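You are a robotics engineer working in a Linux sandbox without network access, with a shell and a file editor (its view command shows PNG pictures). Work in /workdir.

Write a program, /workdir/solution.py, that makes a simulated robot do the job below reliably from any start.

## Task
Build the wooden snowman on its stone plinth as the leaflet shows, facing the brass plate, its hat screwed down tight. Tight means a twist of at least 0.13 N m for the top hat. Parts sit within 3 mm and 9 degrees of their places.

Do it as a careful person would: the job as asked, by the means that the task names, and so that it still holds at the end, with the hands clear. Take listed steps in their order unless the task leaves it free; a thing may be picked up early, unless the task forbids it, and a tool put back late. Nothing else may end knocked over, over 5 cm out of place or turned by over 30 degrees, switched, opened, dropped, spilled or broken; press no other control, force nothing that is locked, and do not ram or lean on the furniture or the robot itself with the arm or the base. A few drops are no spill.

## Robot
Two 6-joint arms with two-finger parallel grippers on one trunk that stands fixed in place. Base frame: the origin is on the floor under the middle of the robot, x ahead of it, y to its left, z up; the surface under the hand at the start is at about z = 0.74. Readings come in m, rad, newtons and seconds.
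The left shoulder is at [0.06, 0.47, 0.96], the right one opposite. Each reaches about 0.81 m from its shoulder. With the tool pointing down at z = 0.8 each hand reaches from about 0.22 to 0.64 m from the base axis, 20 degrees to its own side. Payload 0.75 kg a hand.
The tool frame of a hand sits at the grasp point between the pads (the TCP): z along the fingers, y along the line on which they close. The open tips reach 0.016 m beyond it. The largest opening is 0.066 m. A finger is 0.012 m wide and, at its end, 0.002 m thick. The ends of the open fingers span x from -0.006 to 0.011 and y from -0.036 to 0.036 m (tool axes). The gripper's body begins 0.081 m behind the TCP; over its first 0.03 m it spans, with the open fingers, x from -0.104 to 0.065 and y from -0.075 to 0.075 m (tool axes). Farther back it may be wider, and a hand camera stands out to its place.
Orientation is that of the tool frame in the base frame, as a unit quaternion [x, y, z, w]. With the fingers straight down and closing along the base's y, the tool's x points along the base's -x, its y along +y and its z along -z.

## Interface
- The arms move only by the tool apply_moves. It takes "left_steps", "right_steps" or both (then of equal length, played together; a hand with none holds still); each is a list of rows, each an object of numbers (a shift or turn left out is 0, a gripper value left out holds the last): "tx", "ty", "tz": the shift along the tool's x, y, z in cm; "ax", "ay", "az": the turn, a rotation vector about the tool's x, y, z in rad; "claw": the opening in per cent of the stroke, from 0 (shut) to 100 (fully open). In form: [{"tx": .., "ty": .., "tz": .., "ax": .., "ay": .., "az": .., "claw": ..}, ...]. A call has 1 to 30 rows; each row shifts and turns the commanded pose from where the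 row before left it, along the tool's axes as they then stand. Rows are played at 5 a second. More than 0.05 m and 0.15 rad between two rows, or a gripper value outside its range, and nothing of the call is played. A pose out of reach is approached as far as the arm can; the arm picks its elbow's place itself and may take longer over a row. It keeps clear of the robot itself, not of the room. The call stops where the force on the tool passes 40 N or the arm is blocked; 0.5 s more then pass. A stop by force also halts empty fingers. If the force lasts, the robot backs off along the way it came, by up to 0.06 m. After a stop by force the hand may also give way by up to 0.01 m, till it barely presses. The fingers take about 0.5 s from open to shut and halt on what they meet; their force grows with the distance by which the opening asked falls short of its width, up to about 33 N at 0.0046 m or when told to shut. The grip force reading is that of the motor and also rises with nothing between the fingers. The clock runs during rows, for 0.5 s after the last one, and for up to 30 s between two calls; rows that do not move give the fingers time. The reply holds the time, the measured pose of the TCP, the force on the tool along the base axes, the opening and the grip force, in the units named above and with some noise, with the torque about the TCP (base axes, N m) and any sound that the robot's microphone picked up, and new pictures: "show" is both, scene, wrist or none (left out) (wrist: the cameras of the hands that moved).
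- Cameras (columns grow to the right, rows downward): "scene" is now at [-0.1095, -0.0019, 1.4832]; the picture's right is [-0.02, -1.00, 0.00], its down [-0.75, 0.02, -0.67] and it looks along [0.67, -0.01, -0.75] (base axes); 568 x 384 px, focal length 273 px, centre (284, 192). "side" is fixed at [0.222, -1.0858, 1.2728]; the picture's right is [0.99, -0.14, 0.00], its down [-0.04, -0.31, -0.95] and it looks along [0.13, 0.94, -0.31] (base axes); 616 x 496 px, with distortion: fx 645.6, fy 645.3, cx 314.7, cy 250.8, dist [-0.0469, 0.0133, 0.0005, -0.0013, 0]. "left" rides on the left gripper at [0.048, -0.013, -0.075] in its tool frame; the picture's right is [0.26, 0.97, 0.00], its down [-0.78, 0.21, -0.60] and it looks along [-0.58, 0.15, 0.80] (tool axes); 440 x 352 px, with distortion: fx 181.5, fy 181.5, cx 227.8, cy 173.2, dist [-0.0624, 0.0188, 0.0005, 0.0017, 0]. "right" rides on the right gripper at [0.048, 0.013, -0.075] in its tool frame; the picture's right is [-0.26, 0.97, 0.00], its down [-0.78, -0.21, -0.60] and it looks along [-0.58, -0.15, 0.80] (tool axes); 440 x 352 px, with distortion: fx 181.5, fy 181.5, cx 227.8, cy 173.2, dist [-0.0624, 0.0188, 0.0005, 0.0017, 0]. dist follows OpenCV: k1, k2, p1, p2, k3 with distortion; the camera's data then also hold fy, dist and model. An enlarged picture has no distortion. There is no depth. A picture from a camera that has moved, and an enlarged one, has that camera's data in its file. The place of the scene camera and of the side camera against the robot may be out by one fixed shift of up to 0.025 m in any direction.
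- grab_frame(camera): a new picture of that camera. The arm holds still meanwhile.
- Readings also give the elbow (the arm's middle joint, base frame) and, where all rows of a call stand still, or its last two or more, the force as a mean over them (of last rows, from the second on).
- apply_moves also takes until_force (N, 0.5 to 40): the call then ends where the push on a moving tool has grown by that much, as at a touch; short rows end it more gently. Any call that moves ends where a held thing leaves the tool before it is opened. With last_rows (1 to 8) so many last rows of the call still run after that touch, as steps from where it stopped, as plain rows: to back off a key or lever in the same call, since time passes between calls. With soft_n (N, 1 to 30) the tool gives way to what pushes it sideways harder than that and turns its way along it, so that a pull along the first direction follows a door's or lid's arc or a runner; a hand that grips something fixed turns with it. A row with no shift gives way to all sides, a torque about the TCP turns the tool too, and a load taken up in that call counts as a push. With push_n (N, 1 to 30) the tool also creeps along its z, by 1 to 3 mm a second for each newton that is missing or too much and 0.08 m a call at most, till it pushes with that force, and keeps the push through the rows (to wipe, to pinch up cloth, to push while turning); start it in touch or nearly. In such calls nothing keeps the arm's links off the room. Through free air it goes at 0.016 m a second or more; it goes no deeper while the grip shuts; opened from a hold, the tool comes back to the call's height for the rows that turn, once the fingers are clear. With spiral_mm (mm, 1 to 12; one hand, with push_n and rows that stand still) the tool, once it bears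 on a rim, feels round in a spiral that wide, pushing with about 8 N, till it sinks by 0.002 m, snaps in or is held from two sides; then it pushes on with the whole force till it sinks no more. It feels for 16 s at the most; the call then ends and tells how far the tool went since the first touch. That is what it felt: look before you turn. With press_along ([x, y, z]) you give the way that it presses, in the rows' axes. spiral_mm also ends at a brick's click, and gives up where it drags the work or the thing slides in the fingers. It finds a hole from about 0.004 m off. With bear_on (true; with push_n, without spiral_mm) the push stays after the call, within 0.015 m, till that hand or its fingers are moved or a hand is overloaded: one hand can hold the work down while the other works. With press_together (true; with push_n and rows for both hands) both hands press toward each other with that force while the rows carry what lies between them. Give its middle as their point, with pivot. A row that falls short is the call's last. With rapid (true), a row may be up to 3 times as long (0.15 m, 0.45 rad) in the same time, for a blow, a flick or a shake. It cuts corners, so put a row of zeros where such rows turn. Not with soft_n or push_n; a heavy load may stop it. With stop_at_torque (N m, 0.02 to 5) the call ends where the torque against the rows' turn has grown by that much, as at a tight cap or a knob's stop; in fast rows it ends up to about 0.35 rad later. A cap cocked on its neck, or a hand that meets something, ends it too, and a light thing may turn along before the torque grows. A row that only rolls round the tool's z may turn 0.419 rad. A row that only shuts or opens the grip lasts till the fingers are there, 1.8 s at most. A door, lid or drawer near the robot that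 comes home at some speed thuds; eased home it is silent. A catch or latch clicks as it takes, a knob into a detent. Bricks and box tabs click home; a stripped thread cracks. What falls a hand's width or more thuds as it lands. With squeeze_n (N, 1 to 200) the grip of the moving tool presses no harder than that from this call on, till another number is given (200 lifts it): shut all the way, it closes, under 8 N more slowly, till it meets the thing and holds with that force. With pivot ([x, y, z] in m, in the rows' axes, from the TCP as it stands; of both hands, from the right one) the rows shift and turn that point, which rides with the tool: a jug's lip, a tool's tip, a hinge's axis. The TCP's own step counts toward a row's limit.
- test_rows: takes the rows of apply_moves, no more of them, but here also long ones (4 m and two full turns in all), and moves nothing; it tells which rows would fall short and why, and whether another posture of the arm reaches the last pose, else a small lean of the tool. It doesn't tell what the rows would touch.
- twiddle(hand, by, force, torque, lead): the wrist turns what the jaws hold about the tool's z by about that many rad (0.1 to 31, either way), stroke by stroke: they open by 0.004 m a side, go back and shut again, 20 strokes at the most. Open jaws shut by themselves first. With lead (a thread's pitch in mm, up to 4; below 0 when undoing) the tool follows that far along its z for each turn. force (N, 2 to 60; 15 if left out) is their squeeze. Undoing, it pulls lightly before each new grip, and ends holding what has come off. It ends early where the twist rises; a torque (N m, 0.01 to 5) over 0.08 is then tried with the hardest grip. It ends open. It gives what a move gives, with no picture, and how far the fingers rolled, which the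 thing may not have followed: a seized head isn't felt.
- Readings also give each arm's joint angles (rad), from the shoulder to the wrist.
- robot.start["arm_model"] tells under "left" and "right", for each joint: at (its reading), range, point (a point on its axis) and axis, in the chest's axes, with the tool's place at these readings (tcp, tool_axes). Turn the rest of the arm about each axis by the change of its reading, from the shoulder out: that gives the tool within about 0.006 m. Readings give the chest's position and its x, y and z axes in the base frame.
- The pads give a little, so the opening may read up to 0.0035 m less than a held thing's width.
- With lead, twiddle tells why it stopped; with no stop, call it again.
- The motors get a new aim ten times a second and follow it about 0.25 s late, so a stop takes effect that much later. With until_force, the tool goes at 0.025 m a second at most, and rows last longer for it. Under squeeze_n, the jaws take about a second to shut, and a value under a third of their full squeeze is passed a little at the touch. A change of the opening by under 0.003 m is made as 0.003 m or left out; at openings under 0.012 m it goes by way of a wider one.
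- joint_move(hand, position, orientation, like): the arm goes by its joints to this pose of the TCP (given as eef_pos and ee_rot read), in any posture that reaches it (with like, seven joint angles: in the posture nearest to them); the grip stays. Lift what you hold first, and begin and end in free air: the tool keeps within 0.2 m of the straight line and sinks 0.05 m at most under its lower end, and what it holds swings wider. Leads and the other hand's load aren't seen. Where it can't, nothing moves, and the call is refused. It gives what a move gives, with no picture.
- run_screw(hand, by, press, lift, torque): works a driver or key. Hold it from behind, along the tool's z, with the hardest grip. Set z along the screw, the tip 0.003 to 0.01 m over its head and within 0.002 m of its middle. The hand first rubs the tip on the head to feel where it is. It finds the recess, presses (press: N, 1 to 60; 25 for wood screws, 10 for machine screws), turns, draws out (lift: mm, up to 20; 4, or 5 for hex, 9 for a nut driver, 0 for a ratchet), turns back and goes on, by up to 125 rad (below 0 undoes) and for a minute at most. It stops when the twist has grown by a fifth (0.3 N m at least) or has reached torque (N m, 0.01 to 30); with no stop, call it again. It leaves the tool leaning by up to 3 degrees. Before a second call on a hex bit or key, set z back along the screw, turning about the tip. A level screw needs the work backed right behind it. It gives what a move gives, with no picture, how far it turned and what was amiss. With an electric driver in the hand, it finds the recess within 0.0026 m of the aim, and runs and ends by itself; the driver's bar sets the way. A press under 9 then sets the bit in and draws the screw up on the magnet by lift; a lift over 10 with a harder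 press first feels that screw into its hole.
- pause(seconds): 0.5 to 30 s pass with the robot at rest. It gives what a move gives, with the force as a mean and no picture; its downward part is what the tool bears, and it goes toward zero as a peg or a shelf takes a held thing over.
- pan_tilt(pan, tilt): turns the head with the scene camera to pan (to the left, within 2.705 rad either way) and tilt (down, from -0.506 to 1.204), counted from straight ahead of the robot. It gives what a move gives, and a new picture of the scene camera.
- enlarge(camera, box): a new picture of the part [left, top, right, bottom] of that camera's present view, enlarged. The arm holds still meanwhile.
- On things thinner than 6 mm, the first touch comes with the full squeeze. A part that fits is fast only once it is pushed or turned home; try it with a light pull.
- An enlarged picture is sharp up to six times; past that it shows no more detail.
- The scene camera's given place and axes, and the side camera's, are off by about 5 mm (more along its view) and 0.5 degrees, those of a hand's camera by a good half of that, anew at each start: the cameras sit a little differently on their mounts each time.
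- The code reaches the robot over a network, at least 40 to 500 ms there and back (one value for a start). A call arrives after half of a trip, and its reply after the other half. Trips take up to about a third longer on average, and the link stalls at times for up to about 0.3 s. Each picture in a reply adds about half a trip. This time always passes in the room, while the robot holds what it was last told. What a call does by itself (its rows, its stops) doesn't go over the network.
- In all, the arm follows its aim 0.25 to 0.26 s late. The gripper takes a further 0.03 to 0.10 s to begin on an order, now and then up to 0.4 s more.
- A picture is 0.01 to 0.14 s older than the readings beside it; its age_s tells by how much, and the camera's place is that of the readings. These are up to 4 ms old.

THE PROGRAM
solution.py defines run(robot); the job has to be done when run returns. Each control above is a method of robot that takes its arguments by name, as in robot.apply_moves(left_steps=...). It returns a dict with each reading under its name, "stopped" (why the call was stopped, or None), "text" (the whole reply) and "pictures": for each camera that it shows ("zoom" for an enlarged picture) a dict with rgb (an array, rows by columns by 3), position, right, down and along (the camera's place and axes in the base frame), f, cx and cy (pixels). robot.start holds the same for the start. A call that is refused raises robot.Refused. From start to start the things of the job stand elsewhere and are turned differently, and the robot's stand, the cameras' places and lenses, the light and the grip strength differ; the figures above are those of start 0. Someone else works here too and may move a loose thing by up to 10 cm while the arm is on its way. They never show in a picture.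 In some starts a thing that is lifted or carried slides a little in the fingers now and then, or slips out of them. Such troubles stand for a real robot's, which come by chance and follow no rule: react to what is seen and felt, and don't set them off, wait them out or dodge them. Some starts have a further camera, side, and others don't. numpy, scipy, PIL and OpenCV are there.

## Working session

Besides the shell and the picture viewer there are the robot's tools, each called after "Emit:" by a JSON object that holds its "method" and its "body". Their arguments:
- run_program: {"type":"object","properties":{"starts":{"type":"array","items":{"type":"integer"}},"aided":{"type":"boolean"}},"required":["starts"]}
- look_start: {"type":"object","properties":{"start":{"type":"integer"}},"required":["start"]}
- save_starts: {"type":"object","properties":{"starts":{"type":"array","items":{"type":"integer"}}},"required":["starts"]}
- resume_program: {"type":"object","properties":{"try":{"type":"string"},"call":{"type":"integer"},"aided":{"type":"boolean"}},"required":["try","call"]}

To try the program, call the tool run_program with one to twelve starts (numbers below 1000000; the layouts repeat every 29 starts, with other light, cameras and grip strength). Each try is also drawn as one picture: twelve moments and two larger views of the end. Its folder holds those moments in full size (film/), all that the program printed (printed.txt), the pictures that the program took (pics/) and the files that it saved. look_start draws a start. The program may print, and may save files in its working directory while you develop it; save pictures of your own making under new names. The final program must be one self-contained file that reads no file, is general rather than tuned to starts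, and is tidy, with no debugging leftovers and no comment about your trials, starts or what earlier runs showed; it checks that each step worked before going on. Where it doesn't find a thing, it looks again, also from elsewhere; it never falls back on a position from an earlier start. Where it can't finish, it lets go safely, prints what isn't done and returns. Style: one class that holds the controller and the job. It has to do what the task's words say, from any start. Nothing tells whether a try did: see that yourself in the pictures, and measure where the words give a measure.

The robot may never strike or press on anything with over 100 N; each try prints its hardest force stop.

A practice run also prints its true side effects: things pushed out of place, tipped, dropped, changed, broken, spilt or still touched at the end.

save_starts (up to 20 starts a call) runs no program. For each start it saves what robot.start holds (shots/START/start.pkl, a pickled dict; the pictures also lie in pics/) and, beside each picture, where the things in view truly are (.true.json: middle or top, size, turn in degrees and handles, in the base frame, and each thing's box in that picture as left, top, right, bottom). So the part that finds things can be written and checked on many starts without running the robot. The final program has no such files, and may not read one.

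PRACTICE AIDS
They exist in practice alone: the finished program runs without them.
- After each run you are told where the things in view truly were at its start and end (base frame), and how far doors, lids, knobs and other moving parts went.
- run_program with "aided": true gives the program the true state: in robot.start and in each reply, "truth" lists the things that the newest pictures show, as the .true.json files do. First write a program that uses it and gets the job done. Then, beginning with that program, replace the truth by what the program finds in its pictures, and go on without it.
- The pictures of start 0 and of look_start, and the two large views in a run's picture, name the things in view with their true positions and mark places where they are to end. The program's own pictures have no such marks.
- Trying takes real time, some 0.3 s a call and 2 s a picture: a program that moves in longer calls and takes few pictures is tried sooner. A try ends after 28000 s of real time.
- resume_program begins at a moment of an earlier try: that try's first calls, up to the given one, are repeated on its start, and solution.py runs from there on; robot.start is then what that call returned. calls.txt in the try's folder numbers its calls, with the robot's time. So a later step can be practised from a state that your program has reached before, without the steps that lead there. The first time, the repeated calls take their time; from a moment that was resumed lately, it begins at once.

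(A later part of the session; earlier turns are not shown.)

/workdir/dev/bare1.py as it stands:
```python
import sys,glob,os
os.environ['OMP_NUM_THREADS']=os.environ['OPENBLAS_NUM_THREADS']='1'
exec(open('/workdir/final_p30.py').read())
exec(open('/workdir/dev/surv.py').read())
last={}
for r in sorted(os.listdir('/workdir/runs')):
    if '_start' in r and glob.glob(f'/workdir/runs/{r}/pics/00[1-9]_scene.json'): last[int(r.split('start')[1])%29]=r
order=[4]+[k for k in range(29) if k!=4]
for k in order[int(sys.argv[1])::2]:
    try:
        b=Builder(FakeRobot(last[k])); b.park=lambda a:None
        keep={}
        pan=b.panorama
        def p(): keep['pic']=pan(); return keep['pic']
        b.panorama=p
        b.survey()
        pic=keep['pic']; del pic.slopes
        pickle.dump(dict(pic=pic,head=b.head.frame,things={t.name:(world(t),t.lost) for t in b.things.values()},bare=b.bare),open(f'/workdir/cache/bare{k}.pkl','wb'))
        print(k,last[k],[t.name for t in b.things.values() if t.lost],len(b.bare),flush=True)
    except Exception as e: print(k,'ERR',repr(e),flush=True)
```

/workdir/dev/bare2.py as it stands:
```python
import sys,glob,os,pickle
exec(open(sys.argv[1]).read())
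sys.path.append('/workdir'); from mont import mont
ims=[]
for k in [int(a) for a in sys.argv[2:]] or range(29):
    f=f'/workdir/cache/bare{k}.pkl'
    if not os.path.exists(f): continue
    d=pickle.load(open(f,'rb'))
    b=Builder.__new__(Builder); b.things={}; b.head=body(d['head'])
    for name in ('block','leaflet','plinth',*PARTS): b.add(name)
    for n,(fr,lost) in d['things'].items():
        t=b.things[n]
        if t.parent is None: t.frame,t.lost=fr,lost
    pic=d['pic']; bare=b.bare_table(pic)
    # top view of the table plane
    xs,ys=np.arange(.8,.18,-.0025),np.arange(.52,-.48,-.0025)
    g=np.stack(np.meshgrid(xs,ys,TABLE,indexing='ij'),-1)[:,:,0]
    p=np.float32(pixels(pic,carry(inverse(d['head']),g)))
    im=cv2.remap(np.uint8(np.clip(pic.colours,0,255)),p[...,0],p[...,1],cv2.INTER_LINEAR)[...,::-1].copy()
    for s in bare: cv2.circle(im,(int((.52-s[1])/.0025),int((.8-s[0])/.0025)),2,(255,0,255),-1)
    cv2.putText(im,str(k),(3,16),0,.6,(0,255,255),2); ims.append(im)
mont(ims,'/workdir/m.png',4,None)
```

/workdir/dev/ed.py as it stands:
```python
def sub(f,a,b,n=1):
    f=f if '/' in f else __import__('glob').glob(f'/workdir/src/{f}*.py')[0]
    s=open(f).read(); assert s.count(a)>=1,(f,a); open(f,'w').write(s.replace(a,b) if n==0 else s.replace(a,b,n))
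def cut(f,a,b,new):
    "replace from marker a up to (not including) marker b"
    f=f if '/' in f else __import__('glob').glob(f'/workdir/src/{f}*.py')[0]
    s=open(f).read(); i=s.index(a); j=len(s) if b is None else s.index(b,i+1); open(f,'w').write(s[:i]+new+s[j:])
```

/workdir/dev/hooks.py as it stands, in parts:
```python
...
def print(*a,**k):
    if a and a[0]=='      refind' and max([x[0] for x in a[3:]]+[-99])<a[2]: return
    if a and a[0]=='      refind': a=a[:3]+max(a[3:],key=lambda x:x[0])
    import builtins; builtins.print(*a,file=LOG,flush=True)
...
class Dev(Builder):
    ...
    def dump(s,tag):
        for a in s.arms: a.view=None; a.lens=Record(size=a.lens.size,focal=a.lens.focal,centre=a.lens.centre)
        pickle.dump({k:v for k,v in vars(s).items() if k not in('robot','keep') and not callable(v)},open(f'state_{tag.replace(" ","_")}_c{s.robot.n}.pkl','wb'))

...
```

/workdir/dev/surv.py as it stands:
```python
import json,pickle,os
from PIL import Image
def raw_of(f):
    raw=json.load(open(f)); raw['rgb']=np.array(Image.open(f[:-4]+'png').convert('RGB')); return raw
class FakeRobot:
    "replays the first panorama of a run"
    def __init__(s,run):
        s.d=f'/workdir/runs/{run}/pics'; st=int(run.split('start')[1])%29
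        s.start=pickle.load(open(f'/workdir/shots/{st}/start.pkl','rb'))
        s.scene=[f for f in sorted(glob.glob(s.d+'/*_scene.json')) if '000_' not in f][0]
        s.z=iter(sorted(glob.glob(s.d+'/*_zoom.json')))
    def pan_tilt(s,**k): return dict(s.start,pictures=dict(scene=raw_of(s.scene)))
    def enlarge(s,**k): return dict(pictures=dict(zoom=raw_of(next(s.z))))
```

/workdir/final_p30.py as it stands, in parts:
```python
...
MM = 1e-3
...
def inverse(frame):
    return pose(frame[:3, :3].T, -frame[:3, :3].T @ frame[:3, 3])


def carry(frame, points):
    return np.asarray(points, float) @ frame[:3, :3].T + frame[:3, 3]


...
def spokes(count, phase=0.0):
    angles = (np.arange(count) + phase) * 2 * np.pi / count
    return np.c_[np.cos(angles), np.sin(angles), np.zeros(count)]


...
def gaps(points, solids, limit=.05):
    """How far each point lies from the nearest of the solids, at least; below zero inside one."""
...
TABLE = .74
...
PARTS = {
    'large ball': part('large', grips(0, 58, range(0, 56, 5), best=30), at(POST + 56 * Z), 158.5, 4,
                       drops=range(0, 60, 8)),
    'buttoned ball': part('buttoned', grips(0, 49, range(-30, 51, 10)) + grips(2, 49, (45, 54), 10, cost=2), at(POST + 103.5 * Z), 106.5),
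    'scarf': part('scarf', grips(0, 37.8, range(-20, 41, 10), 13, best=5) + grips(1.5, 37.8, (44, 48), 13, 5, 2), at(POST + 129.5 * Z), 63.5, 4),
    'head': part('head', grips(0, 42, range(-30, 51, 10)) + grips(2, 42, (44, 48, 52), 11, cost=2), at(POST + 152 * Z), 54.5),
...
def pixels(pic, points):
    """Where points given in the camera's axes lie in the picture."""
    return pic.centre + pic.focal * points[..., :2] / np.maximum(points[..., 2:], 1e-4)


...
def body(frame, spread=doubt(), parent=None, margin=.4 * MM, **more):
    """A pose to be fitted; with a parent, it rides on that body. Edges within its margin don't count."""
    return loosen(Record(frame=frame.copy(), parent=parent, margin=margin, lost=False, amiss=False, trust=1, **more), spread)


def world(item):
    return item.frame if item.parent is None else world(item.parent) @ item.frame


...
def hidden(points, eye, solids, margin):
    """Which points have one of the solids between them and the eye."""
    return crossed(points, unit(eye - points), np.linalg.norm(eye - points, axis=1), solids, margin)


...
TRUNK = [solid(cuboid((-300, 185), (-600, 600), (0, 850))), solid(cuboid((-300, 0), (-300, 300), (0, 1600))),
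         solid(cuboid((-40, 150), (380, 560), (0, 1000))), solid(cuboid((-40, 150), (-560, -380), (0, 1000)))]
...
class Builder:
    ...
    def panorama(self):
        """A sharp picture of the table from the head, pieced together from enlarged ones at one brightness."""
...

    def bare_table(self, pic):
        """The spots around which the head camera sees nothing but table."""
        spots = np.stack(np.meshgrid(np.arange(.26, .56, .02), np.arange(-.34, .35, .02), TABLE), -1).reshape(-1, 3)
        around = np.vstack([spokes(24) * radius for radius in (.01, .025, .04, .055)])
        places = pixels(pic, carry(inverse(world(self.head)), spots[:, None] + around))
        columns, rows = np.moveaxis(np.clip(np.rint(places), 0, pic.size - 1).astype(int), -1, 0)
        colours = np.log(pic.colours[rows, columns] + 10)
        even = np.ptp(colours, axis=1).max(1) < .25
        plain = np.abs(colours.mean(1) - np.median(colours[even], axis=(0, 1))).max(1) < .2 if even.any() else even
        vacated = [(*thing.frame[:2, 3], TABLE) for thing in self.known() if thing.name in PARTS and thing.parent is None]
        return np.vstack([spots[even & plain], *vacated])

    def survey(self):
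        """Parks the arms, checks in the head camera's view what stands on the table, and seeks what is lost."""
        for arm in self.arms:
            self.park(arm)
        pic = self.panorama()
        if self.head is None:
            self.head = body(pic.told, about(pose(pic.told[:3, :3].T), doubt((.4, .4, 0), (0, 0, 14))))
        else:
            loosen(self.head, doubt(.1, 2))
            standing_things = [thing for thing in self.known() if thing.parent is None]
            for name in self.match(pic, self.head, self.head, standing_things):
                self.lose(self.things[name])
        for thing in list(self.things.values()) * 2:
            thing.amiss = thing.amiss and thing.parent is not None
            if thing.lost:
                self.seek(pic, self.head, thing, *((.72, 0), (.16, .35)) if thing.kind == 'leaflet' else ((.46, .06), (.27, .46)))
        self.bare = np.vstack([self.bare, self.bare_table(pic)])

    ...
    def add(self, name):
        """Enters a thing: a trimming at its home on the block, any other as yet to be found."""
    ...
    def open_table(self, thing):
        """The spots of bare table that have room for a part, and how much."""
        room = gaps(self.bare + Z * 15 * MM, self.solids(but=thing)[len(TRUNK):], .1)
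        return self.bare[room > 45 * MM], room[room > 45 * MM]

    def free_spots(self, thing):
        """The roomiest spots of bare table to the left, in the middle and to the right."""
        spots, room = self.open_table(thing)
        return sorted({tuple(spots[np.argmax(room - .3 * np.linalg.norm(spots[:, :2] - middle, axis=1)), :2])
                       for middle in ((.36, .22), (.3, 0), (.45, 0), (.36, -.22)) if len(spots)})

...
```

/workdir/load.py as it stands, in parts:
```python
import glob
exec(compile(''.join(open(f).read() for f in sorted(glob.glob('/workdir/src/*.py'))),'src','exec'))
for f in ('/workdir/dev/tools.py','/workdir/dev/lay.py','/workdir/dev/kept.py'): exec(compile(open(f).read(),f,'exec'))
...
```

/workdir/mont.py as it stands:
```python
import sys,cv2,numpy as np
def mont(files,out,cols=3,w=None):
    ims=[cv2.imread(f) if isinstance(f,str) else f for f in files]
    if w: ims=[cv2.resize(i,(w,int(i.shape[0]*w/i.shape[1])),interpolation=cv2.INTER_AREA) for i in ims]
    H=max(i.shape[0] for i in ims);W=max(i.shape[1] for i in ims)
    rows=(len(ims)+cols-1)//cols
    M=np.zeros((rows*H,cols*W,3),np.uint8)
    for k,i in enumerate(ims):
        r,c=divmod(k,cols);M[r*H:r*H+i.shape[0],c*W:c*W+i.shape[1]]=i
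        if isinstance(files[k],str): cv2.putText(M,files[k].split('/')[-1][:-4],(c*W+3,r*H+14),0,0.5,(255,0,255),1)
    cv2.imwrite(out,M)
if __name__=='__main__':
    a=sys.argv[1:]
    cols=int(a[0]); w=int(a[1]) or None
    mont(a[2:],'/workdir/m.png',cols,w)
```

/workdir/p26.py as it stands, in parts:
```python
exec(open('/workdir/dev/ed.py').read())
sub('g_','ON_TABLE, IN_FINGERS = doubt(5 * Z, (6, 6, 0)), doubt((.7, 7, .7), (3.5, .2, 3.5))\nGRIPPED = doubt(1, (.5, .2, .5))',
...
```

View /workdir/m.png

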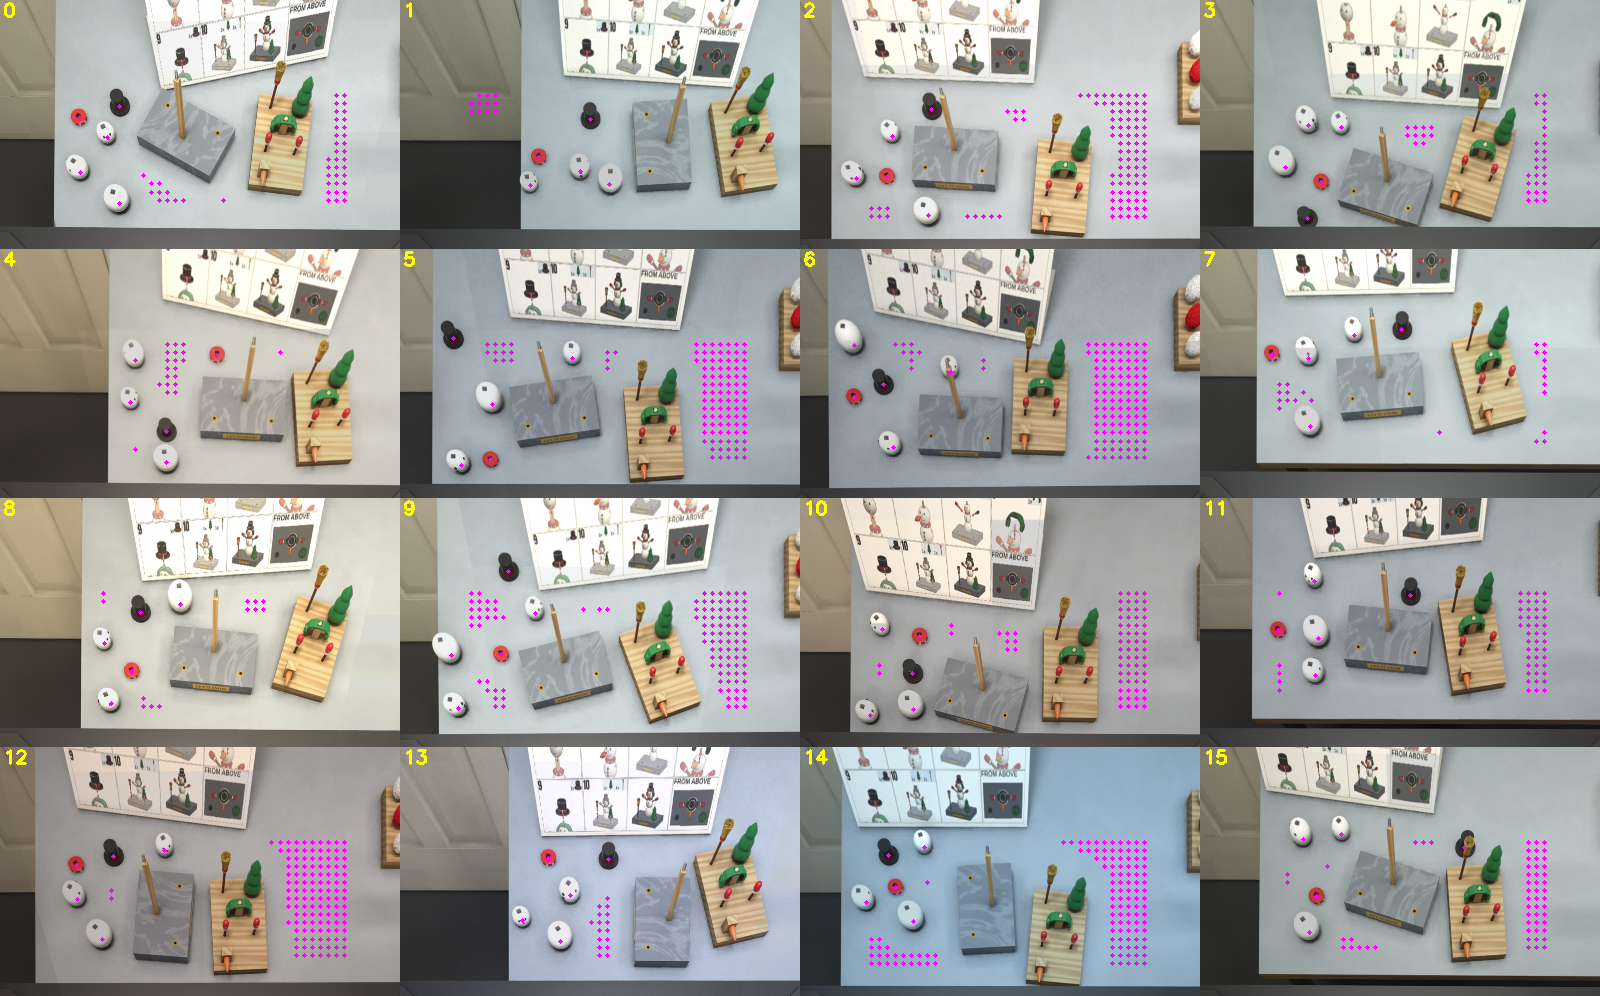

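```bash
cd /workdir && sed -n 482,502p solution.py; sed -n 1010,1016p solution.py; cat b0.txt b1.txt | wc -l
cat > dev/bare3.py <<'EOF'
import sys,glob,os
exec(open('/workdir/final_p30.py').read())
exec(open('/workdir/dev/surv.py').read())
r=FakeRobot('055_start149'); r.scene=r.d+'/130_scene.json'; r.z=iter([r.d+f'/{n}_zoom.json' for n in range(131,137)])
b=Builder(r); pic=b.panorama(); del pic.slopes
d=pickle.load(open('/workdir/cache/bare4.pkl','rb')); d['pic']=pic
d['things']['large ball']=(d['things']['plinth'][0]@PARTS['large ball'].seat,False)
pickle.dump(d,open('/workdir/cache/bare29.pkl','wb'))
EOF
python3 dev/bare3.py; python3 dev/bare2.py final_p30.py 4 29 16 17 18 19 20 21 22 23 24 25 26 27 28
```

```text
def crossed(points, rays, lengths, solids, margin):
    """Which of the rays from some points cross one of the solids, grown by the margin."""
    result = np.zeros(len(points), bool)
    for item in solids:
        offsets = item.middle - points
        near = np.flatnonzero((offsets ** 2).sum(1) - (offsets * rays).sum(1) ** 2 < (item.radius + margin) ** 2)
        if len(near):
            height = points[near] @ item.planes[:, :3].T + item.planes[:, 3] - margin
            rate = rays[near] @ item.planes[:, :3].T
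            reach = -height / np.where(np.abs(rate) < 1e-9, 1e-9, rate)
            enter = np.where(rate < 0, reach, 0).max(1)
            leave = np.where(rate >= 0, reach, np.inf).min(1)
            result[near] |= (leave > np.maximum(enter, 2 * MM)) & (enter < lengths[near])
    return result


def hidden(points, eye, solids, margin):
    """Which points have one of the solids between them and the eye."""
    return crossed(points, unit(eye - points), np.linalg.norm(eye - points, axis=1), solids, margin)


    def known(self):
        return [thing for thing in self.things.values() if not any(item.lost for item in lineage(thing))]

    def solids(self, but=None):
        return TRUNK + [s for thing in self.known() if thing is not but for s in solids_at(thing.shape, world(thing))]

    def other(self, arm):
29
```

View /workdir/m.png

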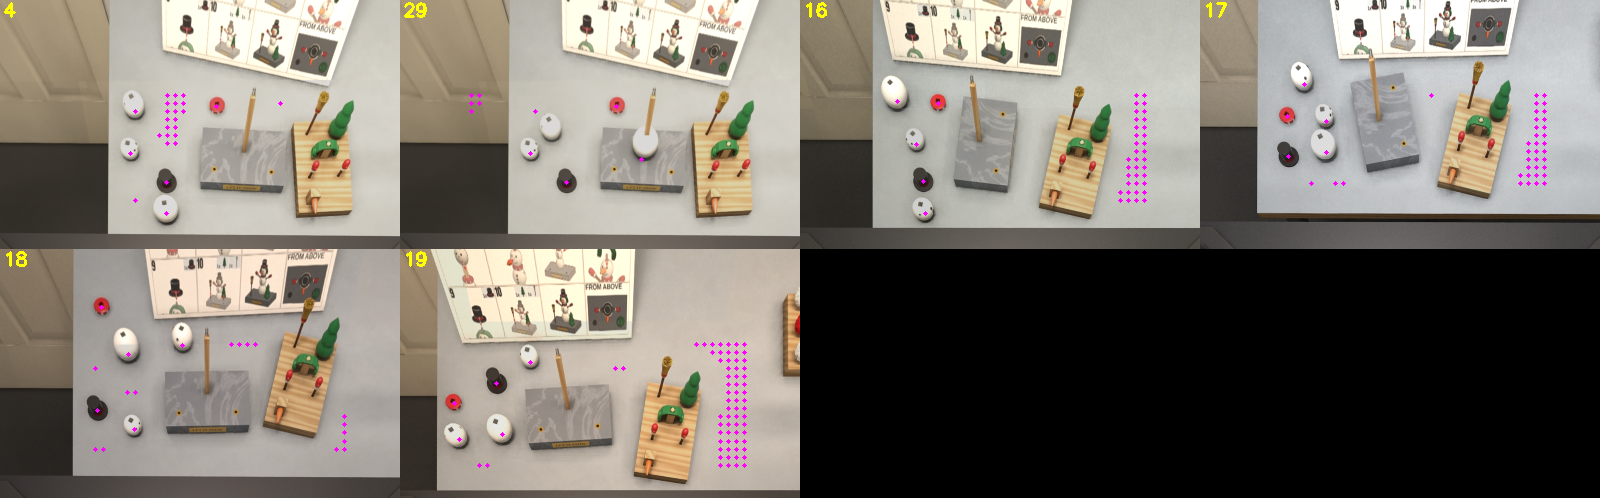

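```bash
cd /workdir && tail -n 3 b0.txt b1.txt; sed -i "s/st=int(run.split('start')\[1\])%29/st=int(run.split('start')[1])%29%20/" dev/surv.py && sed -i "s/^order=.*/order=list(range(20,29))/" dev/bare1.py && (timeout 280 python3 dev/bare1.py 0 > b0.txt 2>&1 &) 
cat > /tmp/e.py <<'EOF'
exec(open('/workdir/dev/ed.py').read())
import glob
f=[f for f in glob.glob('/workdir/src/*.py') if 'def bare_table' in open(f).read()][0]
s=open(f).read()
a=s.index('    def bare_table'); b=s.index('    def survey')
new='''    def bare_table(self, pic):
        """The spots around which the head camera sees nothing but table and known things.
        The table's colour is that beside the things that stand on it."""
        spots = np.stack(np.meshgrid(np.arange(.26, .57, .02), np.arange(-.34, .39, .02), TABLE), -1).reshape(-1, 3)
        points = (spots[:, None] + np.vstack([spokes(24) * radius for radius in (.01, .025, .04, .055)])).reshape(-1, 3)
        places = pixels(pic, carry(inverse(world(self.head)), points))
        columns, rows = np.clip(np.rint(places), 0, pic.size - 1).astype(int).T
        colours, solids = np.log(pic.colours[rows, columns] + 10), self.solids()[len(TRUNK):]
        covered = hidden(points, world(self.head)[:3, 3], solids, 10 * MM)
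        beside = ~covered & (gaps(points, solids) < 30 * MM)
        if not beside.any():
            return spots[:0]
        plain = np.abs(colours - np.median(colours[beside], axis=0)).max(1) < .25
        return spots[(plain | covered).reshape(len(spots), -1).all(1) & plain.reshape(len(spots), -1).any(1)]

'''
open(f,'w').write(s[:a]+new+s[b:]); print(f)
EOF
python3 /tmp/e.py; cat src/*.py | grep -v '#D$' > /tmp/cand.py; time python3 dev/bare2.py /tmp/cand.py 29 $(seq 0 18)
```

```text
==> b0.txt <==
24 ERR FileNotFoundError(2, 'No such file or directory')
26 ERR FileNotFoundError(2, 'No such file or directory')
28 ERR FileNotFoundError(2, 'No such file or directory')

==> b1.txt <==
23 ERR FileNotFoundError(2, 'No such file or directory')
25 ERR FileNotFoundError(2, 'No such file or directory')
27 ERR FileNotFoundError(2, 'No such file or directory')
/workdir/src/h_tsurvey.py
real	0m9.224s
user	0m10.198s
sys	0m0.140s
```

View /workdir/m.png

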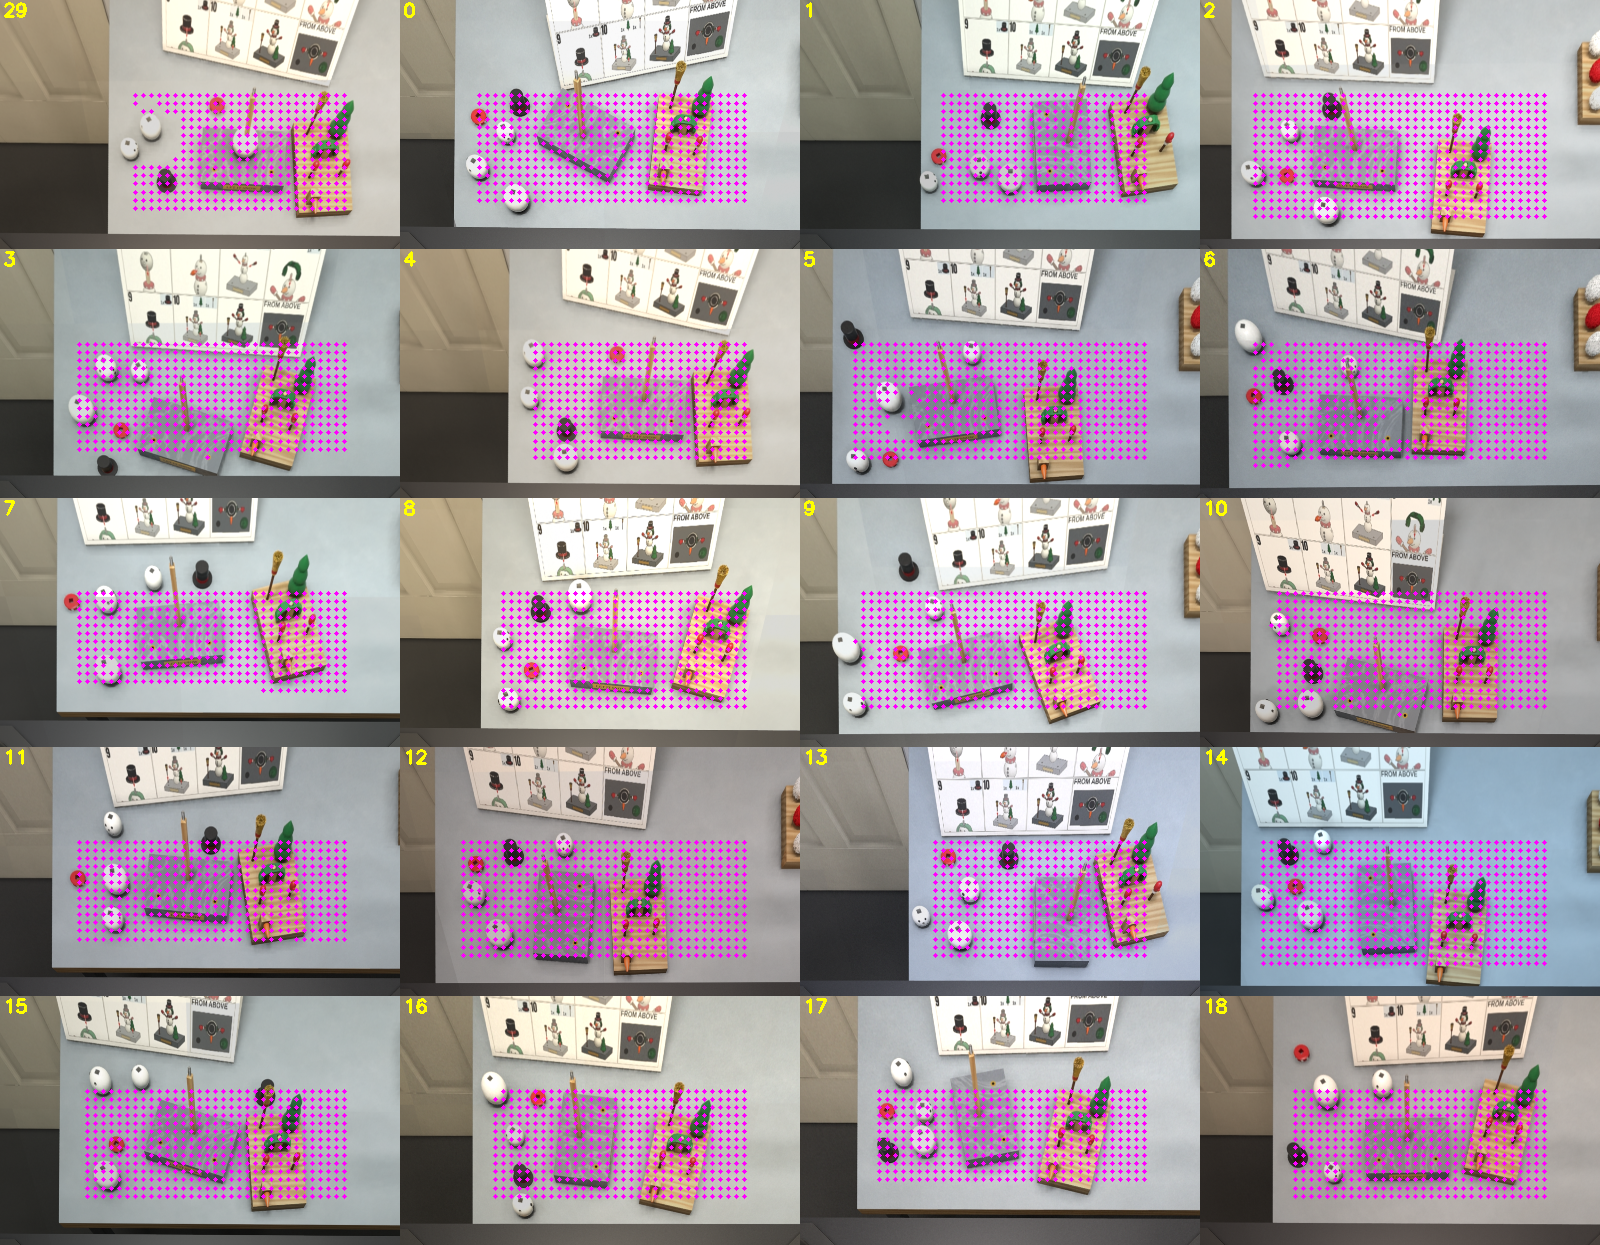

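```bash
cd /workdir && python3 - <<'EOF'
exec(open('/workdir/dev/ed.py').read())
sub('h_t','self.bare = np.vstack([self.bare, self.bare_table(pic)])','self.bare = self.bare_table(pic)')
EOF
cat src/*.py | grep -v '#D$' > /tmp/cand.py
cat > dev/bare4.py <<'EOF'
import sys,glob,os,pickle,time
exec(open(sys.argv[1]).read())
for k in range(29):
    f=f'/workdir/cache/bare{k}.pkl'
    if not os.path.exists(f): continue
    d=pickle.load(open(f,'rb'))
    b=Builder.__new__(Builder); b.things={}; b.head=body(d['head'])
    for name in ('block','leaflet','plinth',*PARTS): b.add(name)
    for n,(fr,lost) in d['things'].items():
        t=b.things[n]
        if t.parent is None: t.frame,t.lost=fr,lost
    b.bare=b.bare_table(d['pic']); out=[]
    for n in ('large ball','buttoned ball'):
        t=b.things[n]; out.append(f'{len(b.open_table(t)[0]):3d} '+' '.join(f'({x:.2f},{y:.2f})' for x,y in b.free_spots(t)))
        if n=='large ball': t.frame=b.things['plinth'].frame@PARTS[n].seat
    print(k,' | '.join(out))
EOF
python3 dev/bare4.py /tmp/cand.py > n.txt & python3 dev/bare4.py final_p30.py > o.txt; wait; echo new; cat n.txt; echo old; cat o.txt
```

```text
new
0 102 (0.30,0.12) (0.30,0.14) (0.34,0.20) (0.36,-0.34) | 120 (0.30,0.12) (0.30,0.14) (0.34,0.22) (0.36,-0.34)
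1  41 (0.30,0.00) (0.42,0.00) (0.52,0.16) |  72 (0.30,0.04) (0.30,0.08) (0.36,0.04) (0.38,0.04)
2 221 (0.26,0.00) (0.26,0.24) (0.36,-0.30) (0.52,0.00) | 233 (0.26,0.00) (0.26,0.38) (0.36,-0.30) (0.52,0.00)
3 119 (0.36,-0.34) (0.38,0.32) (0.44,-0.04) (0.46,0.00) | 145 (0.36,-0.34) (0.44,-0.04) (0.44,0.30) (0.46,0.00)
4  68 (0.28,0.00) (0.28,0.18) (0.46,0.10) (0.54,-0.12) |  85 (0.28,0.00) (0.28,0.18) (0.52,0.10) (0.54,-0.12)
5 230 (0.28,0.02) (0.36,-0.28) (0.40,0.34) (0.52,-0.04) | 237 (0.28,0.02) (0.36,-0.28) (0.40,0.34) (0.52,-0.04)
6 187 (0.30,-0.24) (0.36,-0.24) (0.38,0.28) (0.48,0.06) | 209 (0.30,-0.24) (0.32,0.32) (0.36,-0.24) (0.48,0.06)
7  77 (0.34,-0.04) (0.34,0.26) (0.44,-0.08) (0.54,-0.34) |  95 (0.34,-0.04) (0.34,0.26) (0.44,-0.08) (0.54,-0.34)
8  72 (0.28,0.08) (0.36,0.26) (0.52,-0.12) (0.52,-0.02) |  85 (0.28,0.08) (0.28,0.26) (0.52,-0.12) (0.52,-0.02)
9 191 (0.32,0.28) (0.36,-0.30) (0.42,-0.28) (0.52,0.00) | 200 (0.28,0.30) (0.36,-0.30) (0.52,0.00)
10 143 (0.36,-0.32) (0.44,0.00) (0.44,0.02) (0.46,0.12) | 149 (0.28,0.32) (0.36,-0.32) (0.44,0.00) (0.44,0.02)
11 107 (0.32,0.04) (0.36,-0.34) (0.46,0.22) (0.56,0.08) | 134 (0.32,0.04) (0.36,-0.34) (0.36,0.26) (0.56,0.08)
12 207 (0.30,-0.24) (0.30,0.28) (0.36,-0.24) (0.52,-0.02) | 233 (0.30,-0.24) (0.36,-0.24) (0.36,0.28) (0.52,-0.02)
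13  69 (0.28,0.12) (0.30,0.04) (0.42,0.00) | 103 (0.30,0.04) (0.32,0.10) (0.36,0.04) (0.40,0.04)
14 229 (0.30,0.22) (0.34,-0.28) (0.34,0.22) (0.52,-0.14) | 242 (0.30,0.22) (0.34,-0.28) (0.34,0.22) (0.52,-0.14)
15 132 (0.30,0.18) (0.30,0.22) (0.36,-0.34) (0.56,0.00) | 147 (0.30,0.18) (0.30,0.22) (0.36,-0.34) (0.56,0.00)
16  88 (0.32,-0.32) (0.38,0.28) (0.42,-0.06) (0.44,-0.06) |  88 (0.32,-0.32) (0.38,0.28) (0.42,-0.06) (0.44,-0.06)
17  78 (0.34,-0.02) (0.34,0.20) (0.36,-0.32) (0.52,-0.06) |  80 (0.34,-0.02) (0.34,0.20) (0.36,-0.32) (0.52,-0.06)
18  88 (0.30,-0.34) (0.50,0.20) (0.54,-0.04) | 108 (0.30,-0.34) (0.50,0.20) (0.54,0.00)
19 172 (0.26,0.00) (0.36,-0.32) (0.36,0.28) (0.50,0.02) | 187 (0.26,0.00) (0.32,0.30) (0.36,-0.32) (0.50,0.02)
20 152 (0.30,-0.34) (0.34,0.22) (0.50,0.00) (0.50,0.04) | 166 (0.30,-0.34) (0.32,0.22) (0.50,0.00) (0.50,0.04)
22 200 (0.28,0.04) (0.34,-0.28) (0.48,0.32) (0.56,-0.08) | 230 (0.28,0.04) (0.34,-0.28) (0.40,0.24) (0.56,-0.08)
old
0  46 (0.29,0.22) (0.30,0.12) (0.36,-0.34) |  47 (0.29,0.22) (0.30,0.12) (0.36,-0.34)
1  12 (0.34,-0.00) (0.52,0.28) |  13 (0.37,0.07) (0.52,0.28)
2  99 (0.26,0.02) (0.26,0.20) (0.36,-0.30) (0.52,0.00) | 100 (0.26,0.02) (0.26,0.34) (0.36,-0.30) (0.52,0.00)
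3  39 (0.36,-0.34) (0.38,0.31) (0.44,-0.04) (0.46,0.00) |  40 (0.36,-0.34) (0.38,0.31) (0.44,-0.04) (0.46,0.00)
4  21 (0.30,0.18) (0.44,0.10) (0.46,0.10) (0.54,-0.18) |  22 (0.30,0.18) (0.52,0.10) (0.54,-0.18)
5 107 (0.30,-0.28) (0.36,-0.28) (0.52,0.28) (0.54,0.00) | 108 (0.30,-0.28) (0.36,-0.28) (0.52,0.28) (0.54,0.00)
6 119 (0.30,-0.24) (0.36,-0.24) (0.50,0.06) (0.54,0.24) | 120 (0.30,-0.24) (0.30,0.29) (0.36,-0.24) (0.50,0.06)
7  24 (0.34,-0.08) (0.36,0.24) (0.54,-0.34) |  25 (0.34,-0.08) (0.42,0.28) (0.54,-0.34)
8  13 (0.28,0.12) (0.28,0.16) (0.52,-0.12) (0.52,-0.10) |  14 (0.28,0.12) (0.29,0.24) (0.52,-0.12) (0.52,-0.10)
9 108 (0.32,0.28) (0.36,-0.30) (0.42,-0.28) (0.52,0.00) | 109 (0.28,0.28) (0.36,-0.30) (0.42,-0.28) (0.52,0.00)
10  72 (0.27,0.24) (0.36,-0.32) (0.44,0.00) |  73 (0.26,0.34) (0.36,-0.32) (0.44,0.00)
11  50 (0.32,-0.34) (0.36,-0.34) (0.45,0.22) (0.56,-0.30) |  51 (0.32,0.32) (0.36,0.23) (0.36,-0.34) (0.45,0.22)
12 121 (0.30,-0.24) (0.32,0.26) (0.36,-0.24) (0.54,-0.20) | 122 (0.30,-0.24) (0.32,0.26) (0.36,-0.24) (0.54,-0.20)
13  17 (0.30,0.02) (0.31,0.12) (0.34,0.02) (0.42,0.00) |  18 (0.31,0.12) (0.36,0.04)
14 118 (0.28,0.22) (0.34,-0.28) (0.56,-0.16) | 119 (0.28,0.22) (0.34,-0.28) (0.56,-0.16)
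15  56 (0.30,0.16) (0.36,-0.34) (0.56,-0.02) |  57 (0.30,0.16) (0.36,-0.34) (0.56,-0.02)
16  37 (0.30,-0.32) (0.32,-0.32) (0.54,-0.32) (0.55,0.28) |  38 (0.27,0.21) (0.30,-0.32) (0.32,-0.32) (0.54,-0.32)
17  37 (0.34,0.18) (0.36,-0.32) (0.56,-0.06) |  38 (0.34,0.18) (0.36,-0.32) (0.56,-0.06)
18  16 (0.30,-0.34) (0.30,0.26) (0.44,0.18) (0.56,-0.06) |  17 (0.30,-0.34) (0.30,0.26) (0.44,0.18) (0.56,-0.06)
19  67 (0.26,-0.30) (0.34,0.26) (0.36,-0.32) (0.50,-0.02) |  68 (0.26,-0.30) (0.26,0.30) (0.36,-0.32) (0.50,-0.02)
20  40 (0.30,-0.34) (0.35,0.20) (0.50,-0.04) |  41 (0.24,0.22) (0.30,-0.34) (0.35,0.20) (0.50,-0.04)
22 106 (0.28,0.04) (0.34,-0.28) (0.48,0.32) | 107 (0.28,0.04) (0.34,-0.28) (0.39,0.23)
```

```bash
cd /workdir && sed -n 1093,1102p solution.py; grep -n "pan_tilt" runs/055_start146/calls.txt; ls runs/055_start146/pics | grep scene.png | tr '\n' ' '; grep -c . runs/055_start146/calls.txt; grep -v "apply_moves$\|enlarge$\|joint_move$\|pan_tilt$" runs/055_start146/calls.txt | head; awk '/joint_move/{printf "%s:%.1f ", $1, $2-p} {p=$2}' runs/055_start146/calls.txt
```

```text
    def park(self, arm):
        """Takes an arm out of the way, and there ties its commanded pose to a known one again."""
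        if np.abs(arm.joints - PARKED).max() > .1:
            self.travel(arm, PARKED)
            tool = tool_at(arm.side, PARKED)
            self.note(self.robot.joint_move(hand=arm.name, position=tool[:3, 3].tolist(),
                                            orientation=Rotation.from_matrix(tool[:3, :3]).as_quat().tolist(),
                                            like=np.insert(PARKED, 2, 0).tolist()))
            arm.command, arm.lags = PARKED, np.zeros((3, 6))

5:5 12.6 s pan_tilt
109:109 218.1 s pan_tilt
195:195 350.7 s pan_tilt
547:547 873.5 s pan_tilt
000_scene.png 007_scene.png 131_scene.png 225_scene.png 593_scene.png 1175
2:0.8 4:0.8 23:0.9 79:0.8 85:0.8 108:0.8 123:0.8 170:0.8 194:0.9 272:0.8 365:0.9 422:0.9 520:0.8 546:0.8 564:0.8 750:0.8 755:0.8 915:0.8 944:0.9 978:0.9 1001:0.8 1034:0.8 1062:0.8 1082:0.9 1175:0.9 
```

```bash
cd /workdir && P=runs/055_start146/pics; sed -n 78,110p runs/055_start146/calls.txt | tr '\n' ';'; ls $P | grep png | sed -n 30,75p | tr '\n' ' '; python3 mont.py 6 266 $(ls $P/*.png | sed -n 36,47p)  $(ls $P/*.png | sed -n 55,84p)
```

```text
78 167.0 s apply_moves;79 167.8 s joint_move;80 168.8 s apply_moves;81 174.8 s apply_moves;82 174.9 s enlarge;83 175.1 s enlarge;84 183.9 s apply_moves;85 184.7 s joint_move;86 185.7 s apply_moves;87 192.6 s apply_moves;88 193.8 s apply_moves;89 193.9 s enlarge;90 195.8 s apply_moves;91 195.9 s enlarge;92 197.3 s apply_moves;93 197.3 s enlarge;94 198.7 s apply_moves;95 198.8 s enlarge;96 200.5 s apply_moves;97 200.6 s enlarge;98 201.9 s apply_moves;99 202.0 s enlarge;100 203.3 s apply_moves;101 203.4 s enlarge;102 204.7 s apply_moves;103 204.8 s enlarge;104 205.9 s apply_moves;105 208.2 s apply_moves;106 214.9 s apply_moves;107 216.1 s apply_moves;108 216.9 s joint_move;109 218.1 s pan_tilt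;110 218.2 s enlarge;070_zoom.png 072_zoom.png 074_zoom.png 076_zoom.png 078_zoom.png 081_zoom.png 083_zoom.png 086_zoom.png 088_zoom.png 090_zoom.png 093_zoom.png 1005_zoom.png 1007_zoom.png 1009_zoom.png 100_zoom.png 1012_zoom.png 1014_zoom.png 1016_zoom.png 1018_zoom.png 101_zoom.png 1021_zoom.png 1024_zoom.png 1026_zoom.png 1027_zoom.png 1031_zoom.png 1032_zoom.png 1037_zoom.png 1039_zoom.png 1041_zoom.png 1043_zoom.png 1045_zoom.png 1047_zoom.png 1050_zoom.png 1052_zoom.png 1055_zoom.png 1062_zoom.png 1065_zoom.png 1067_zoom.png 1069_zoom.png 1072_zoom.png 1074_zoom.png 1076_zoom.png 1079_zoom.png 1081_zoom.png 1083_zoom.png 1084_zoom.png 
```

View /workdir/m.png

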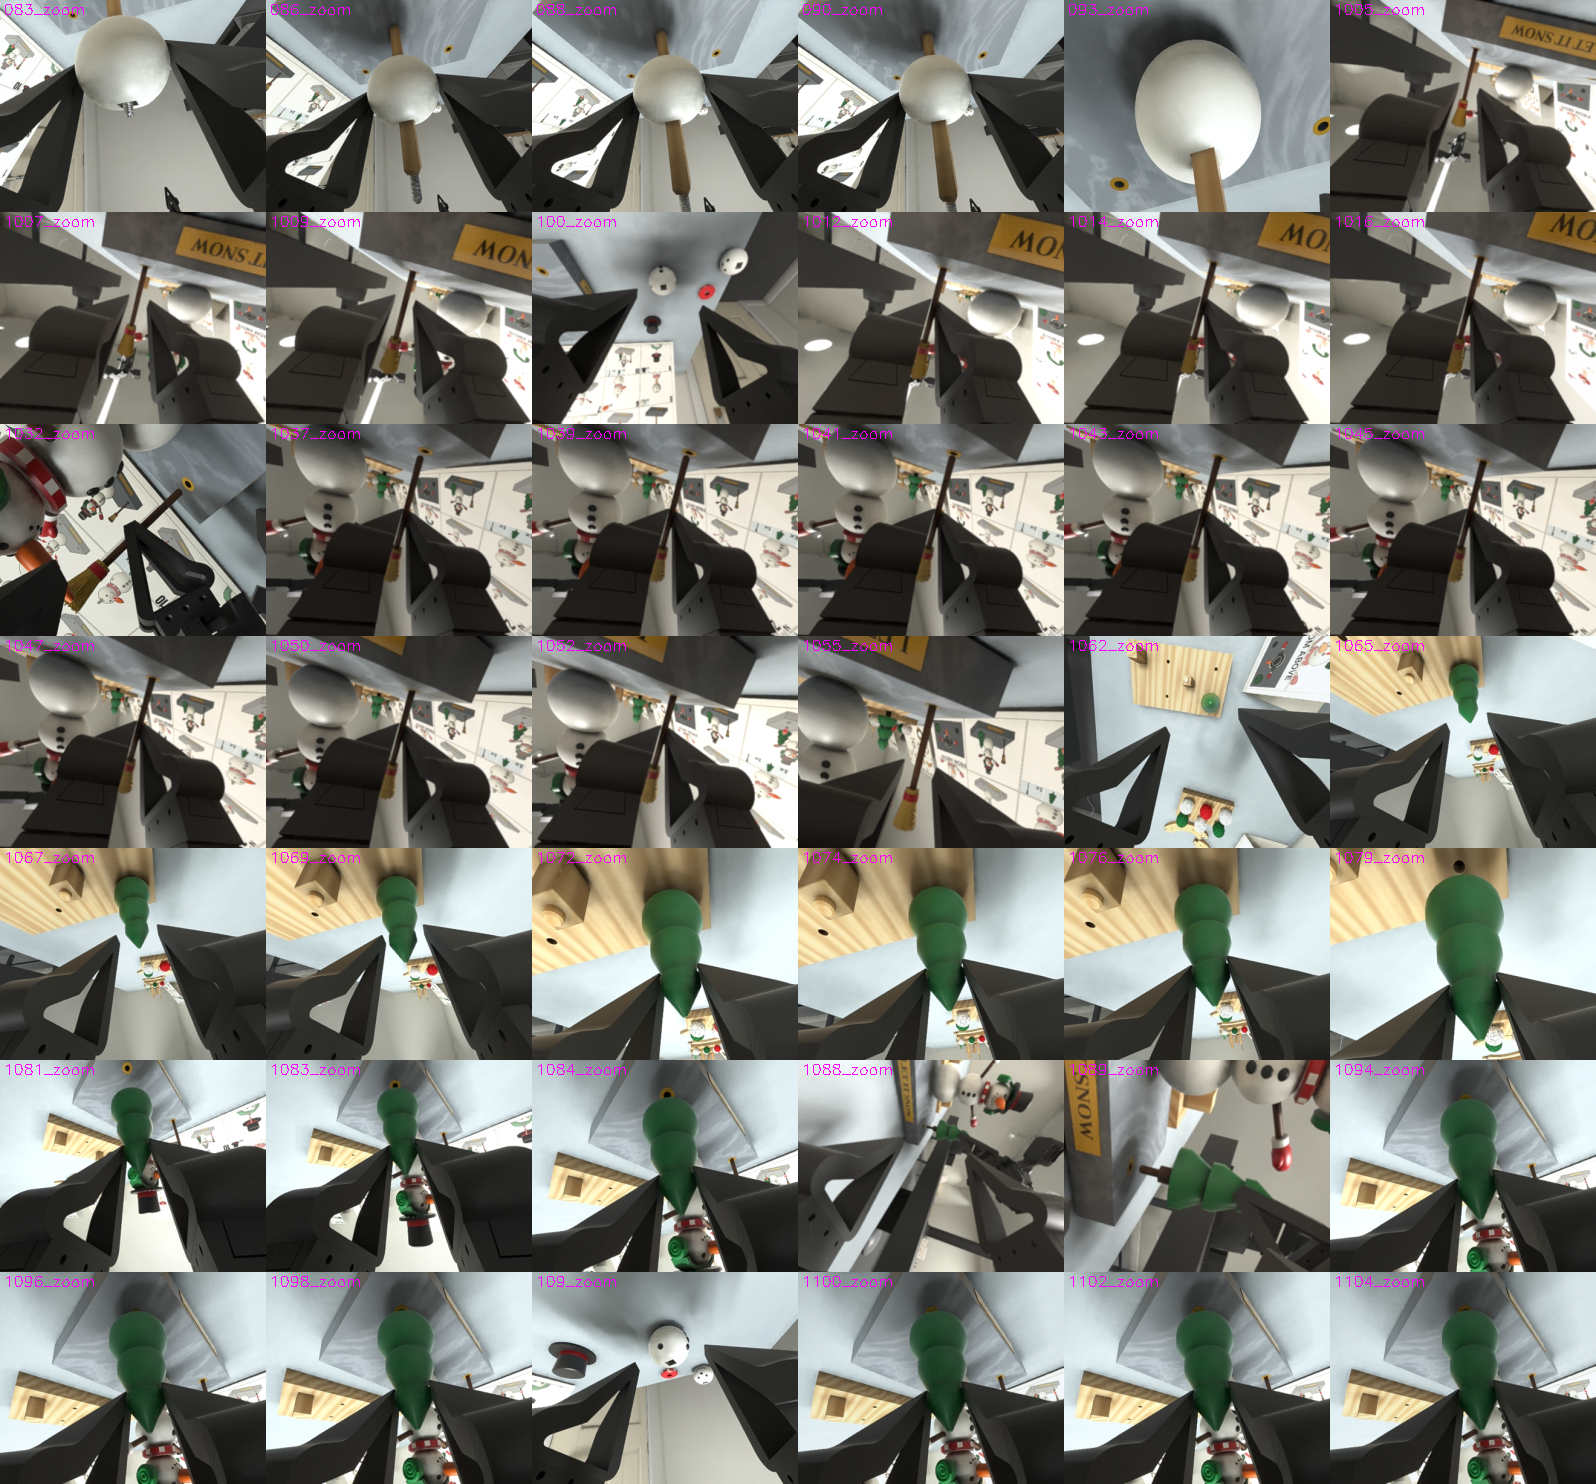

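```bash
cd /workdir && P=runs/055_start146/pics; python3 mont.py 7 228 $(ls $P/[12][0-9][0-9]_*.png | awk -F/ '{n=substr($NF,1,3)+0; if((n>=109&&n<=131)||(n>=140&&n<=225)) print}' | head -49)
```

```text
(no output)
```

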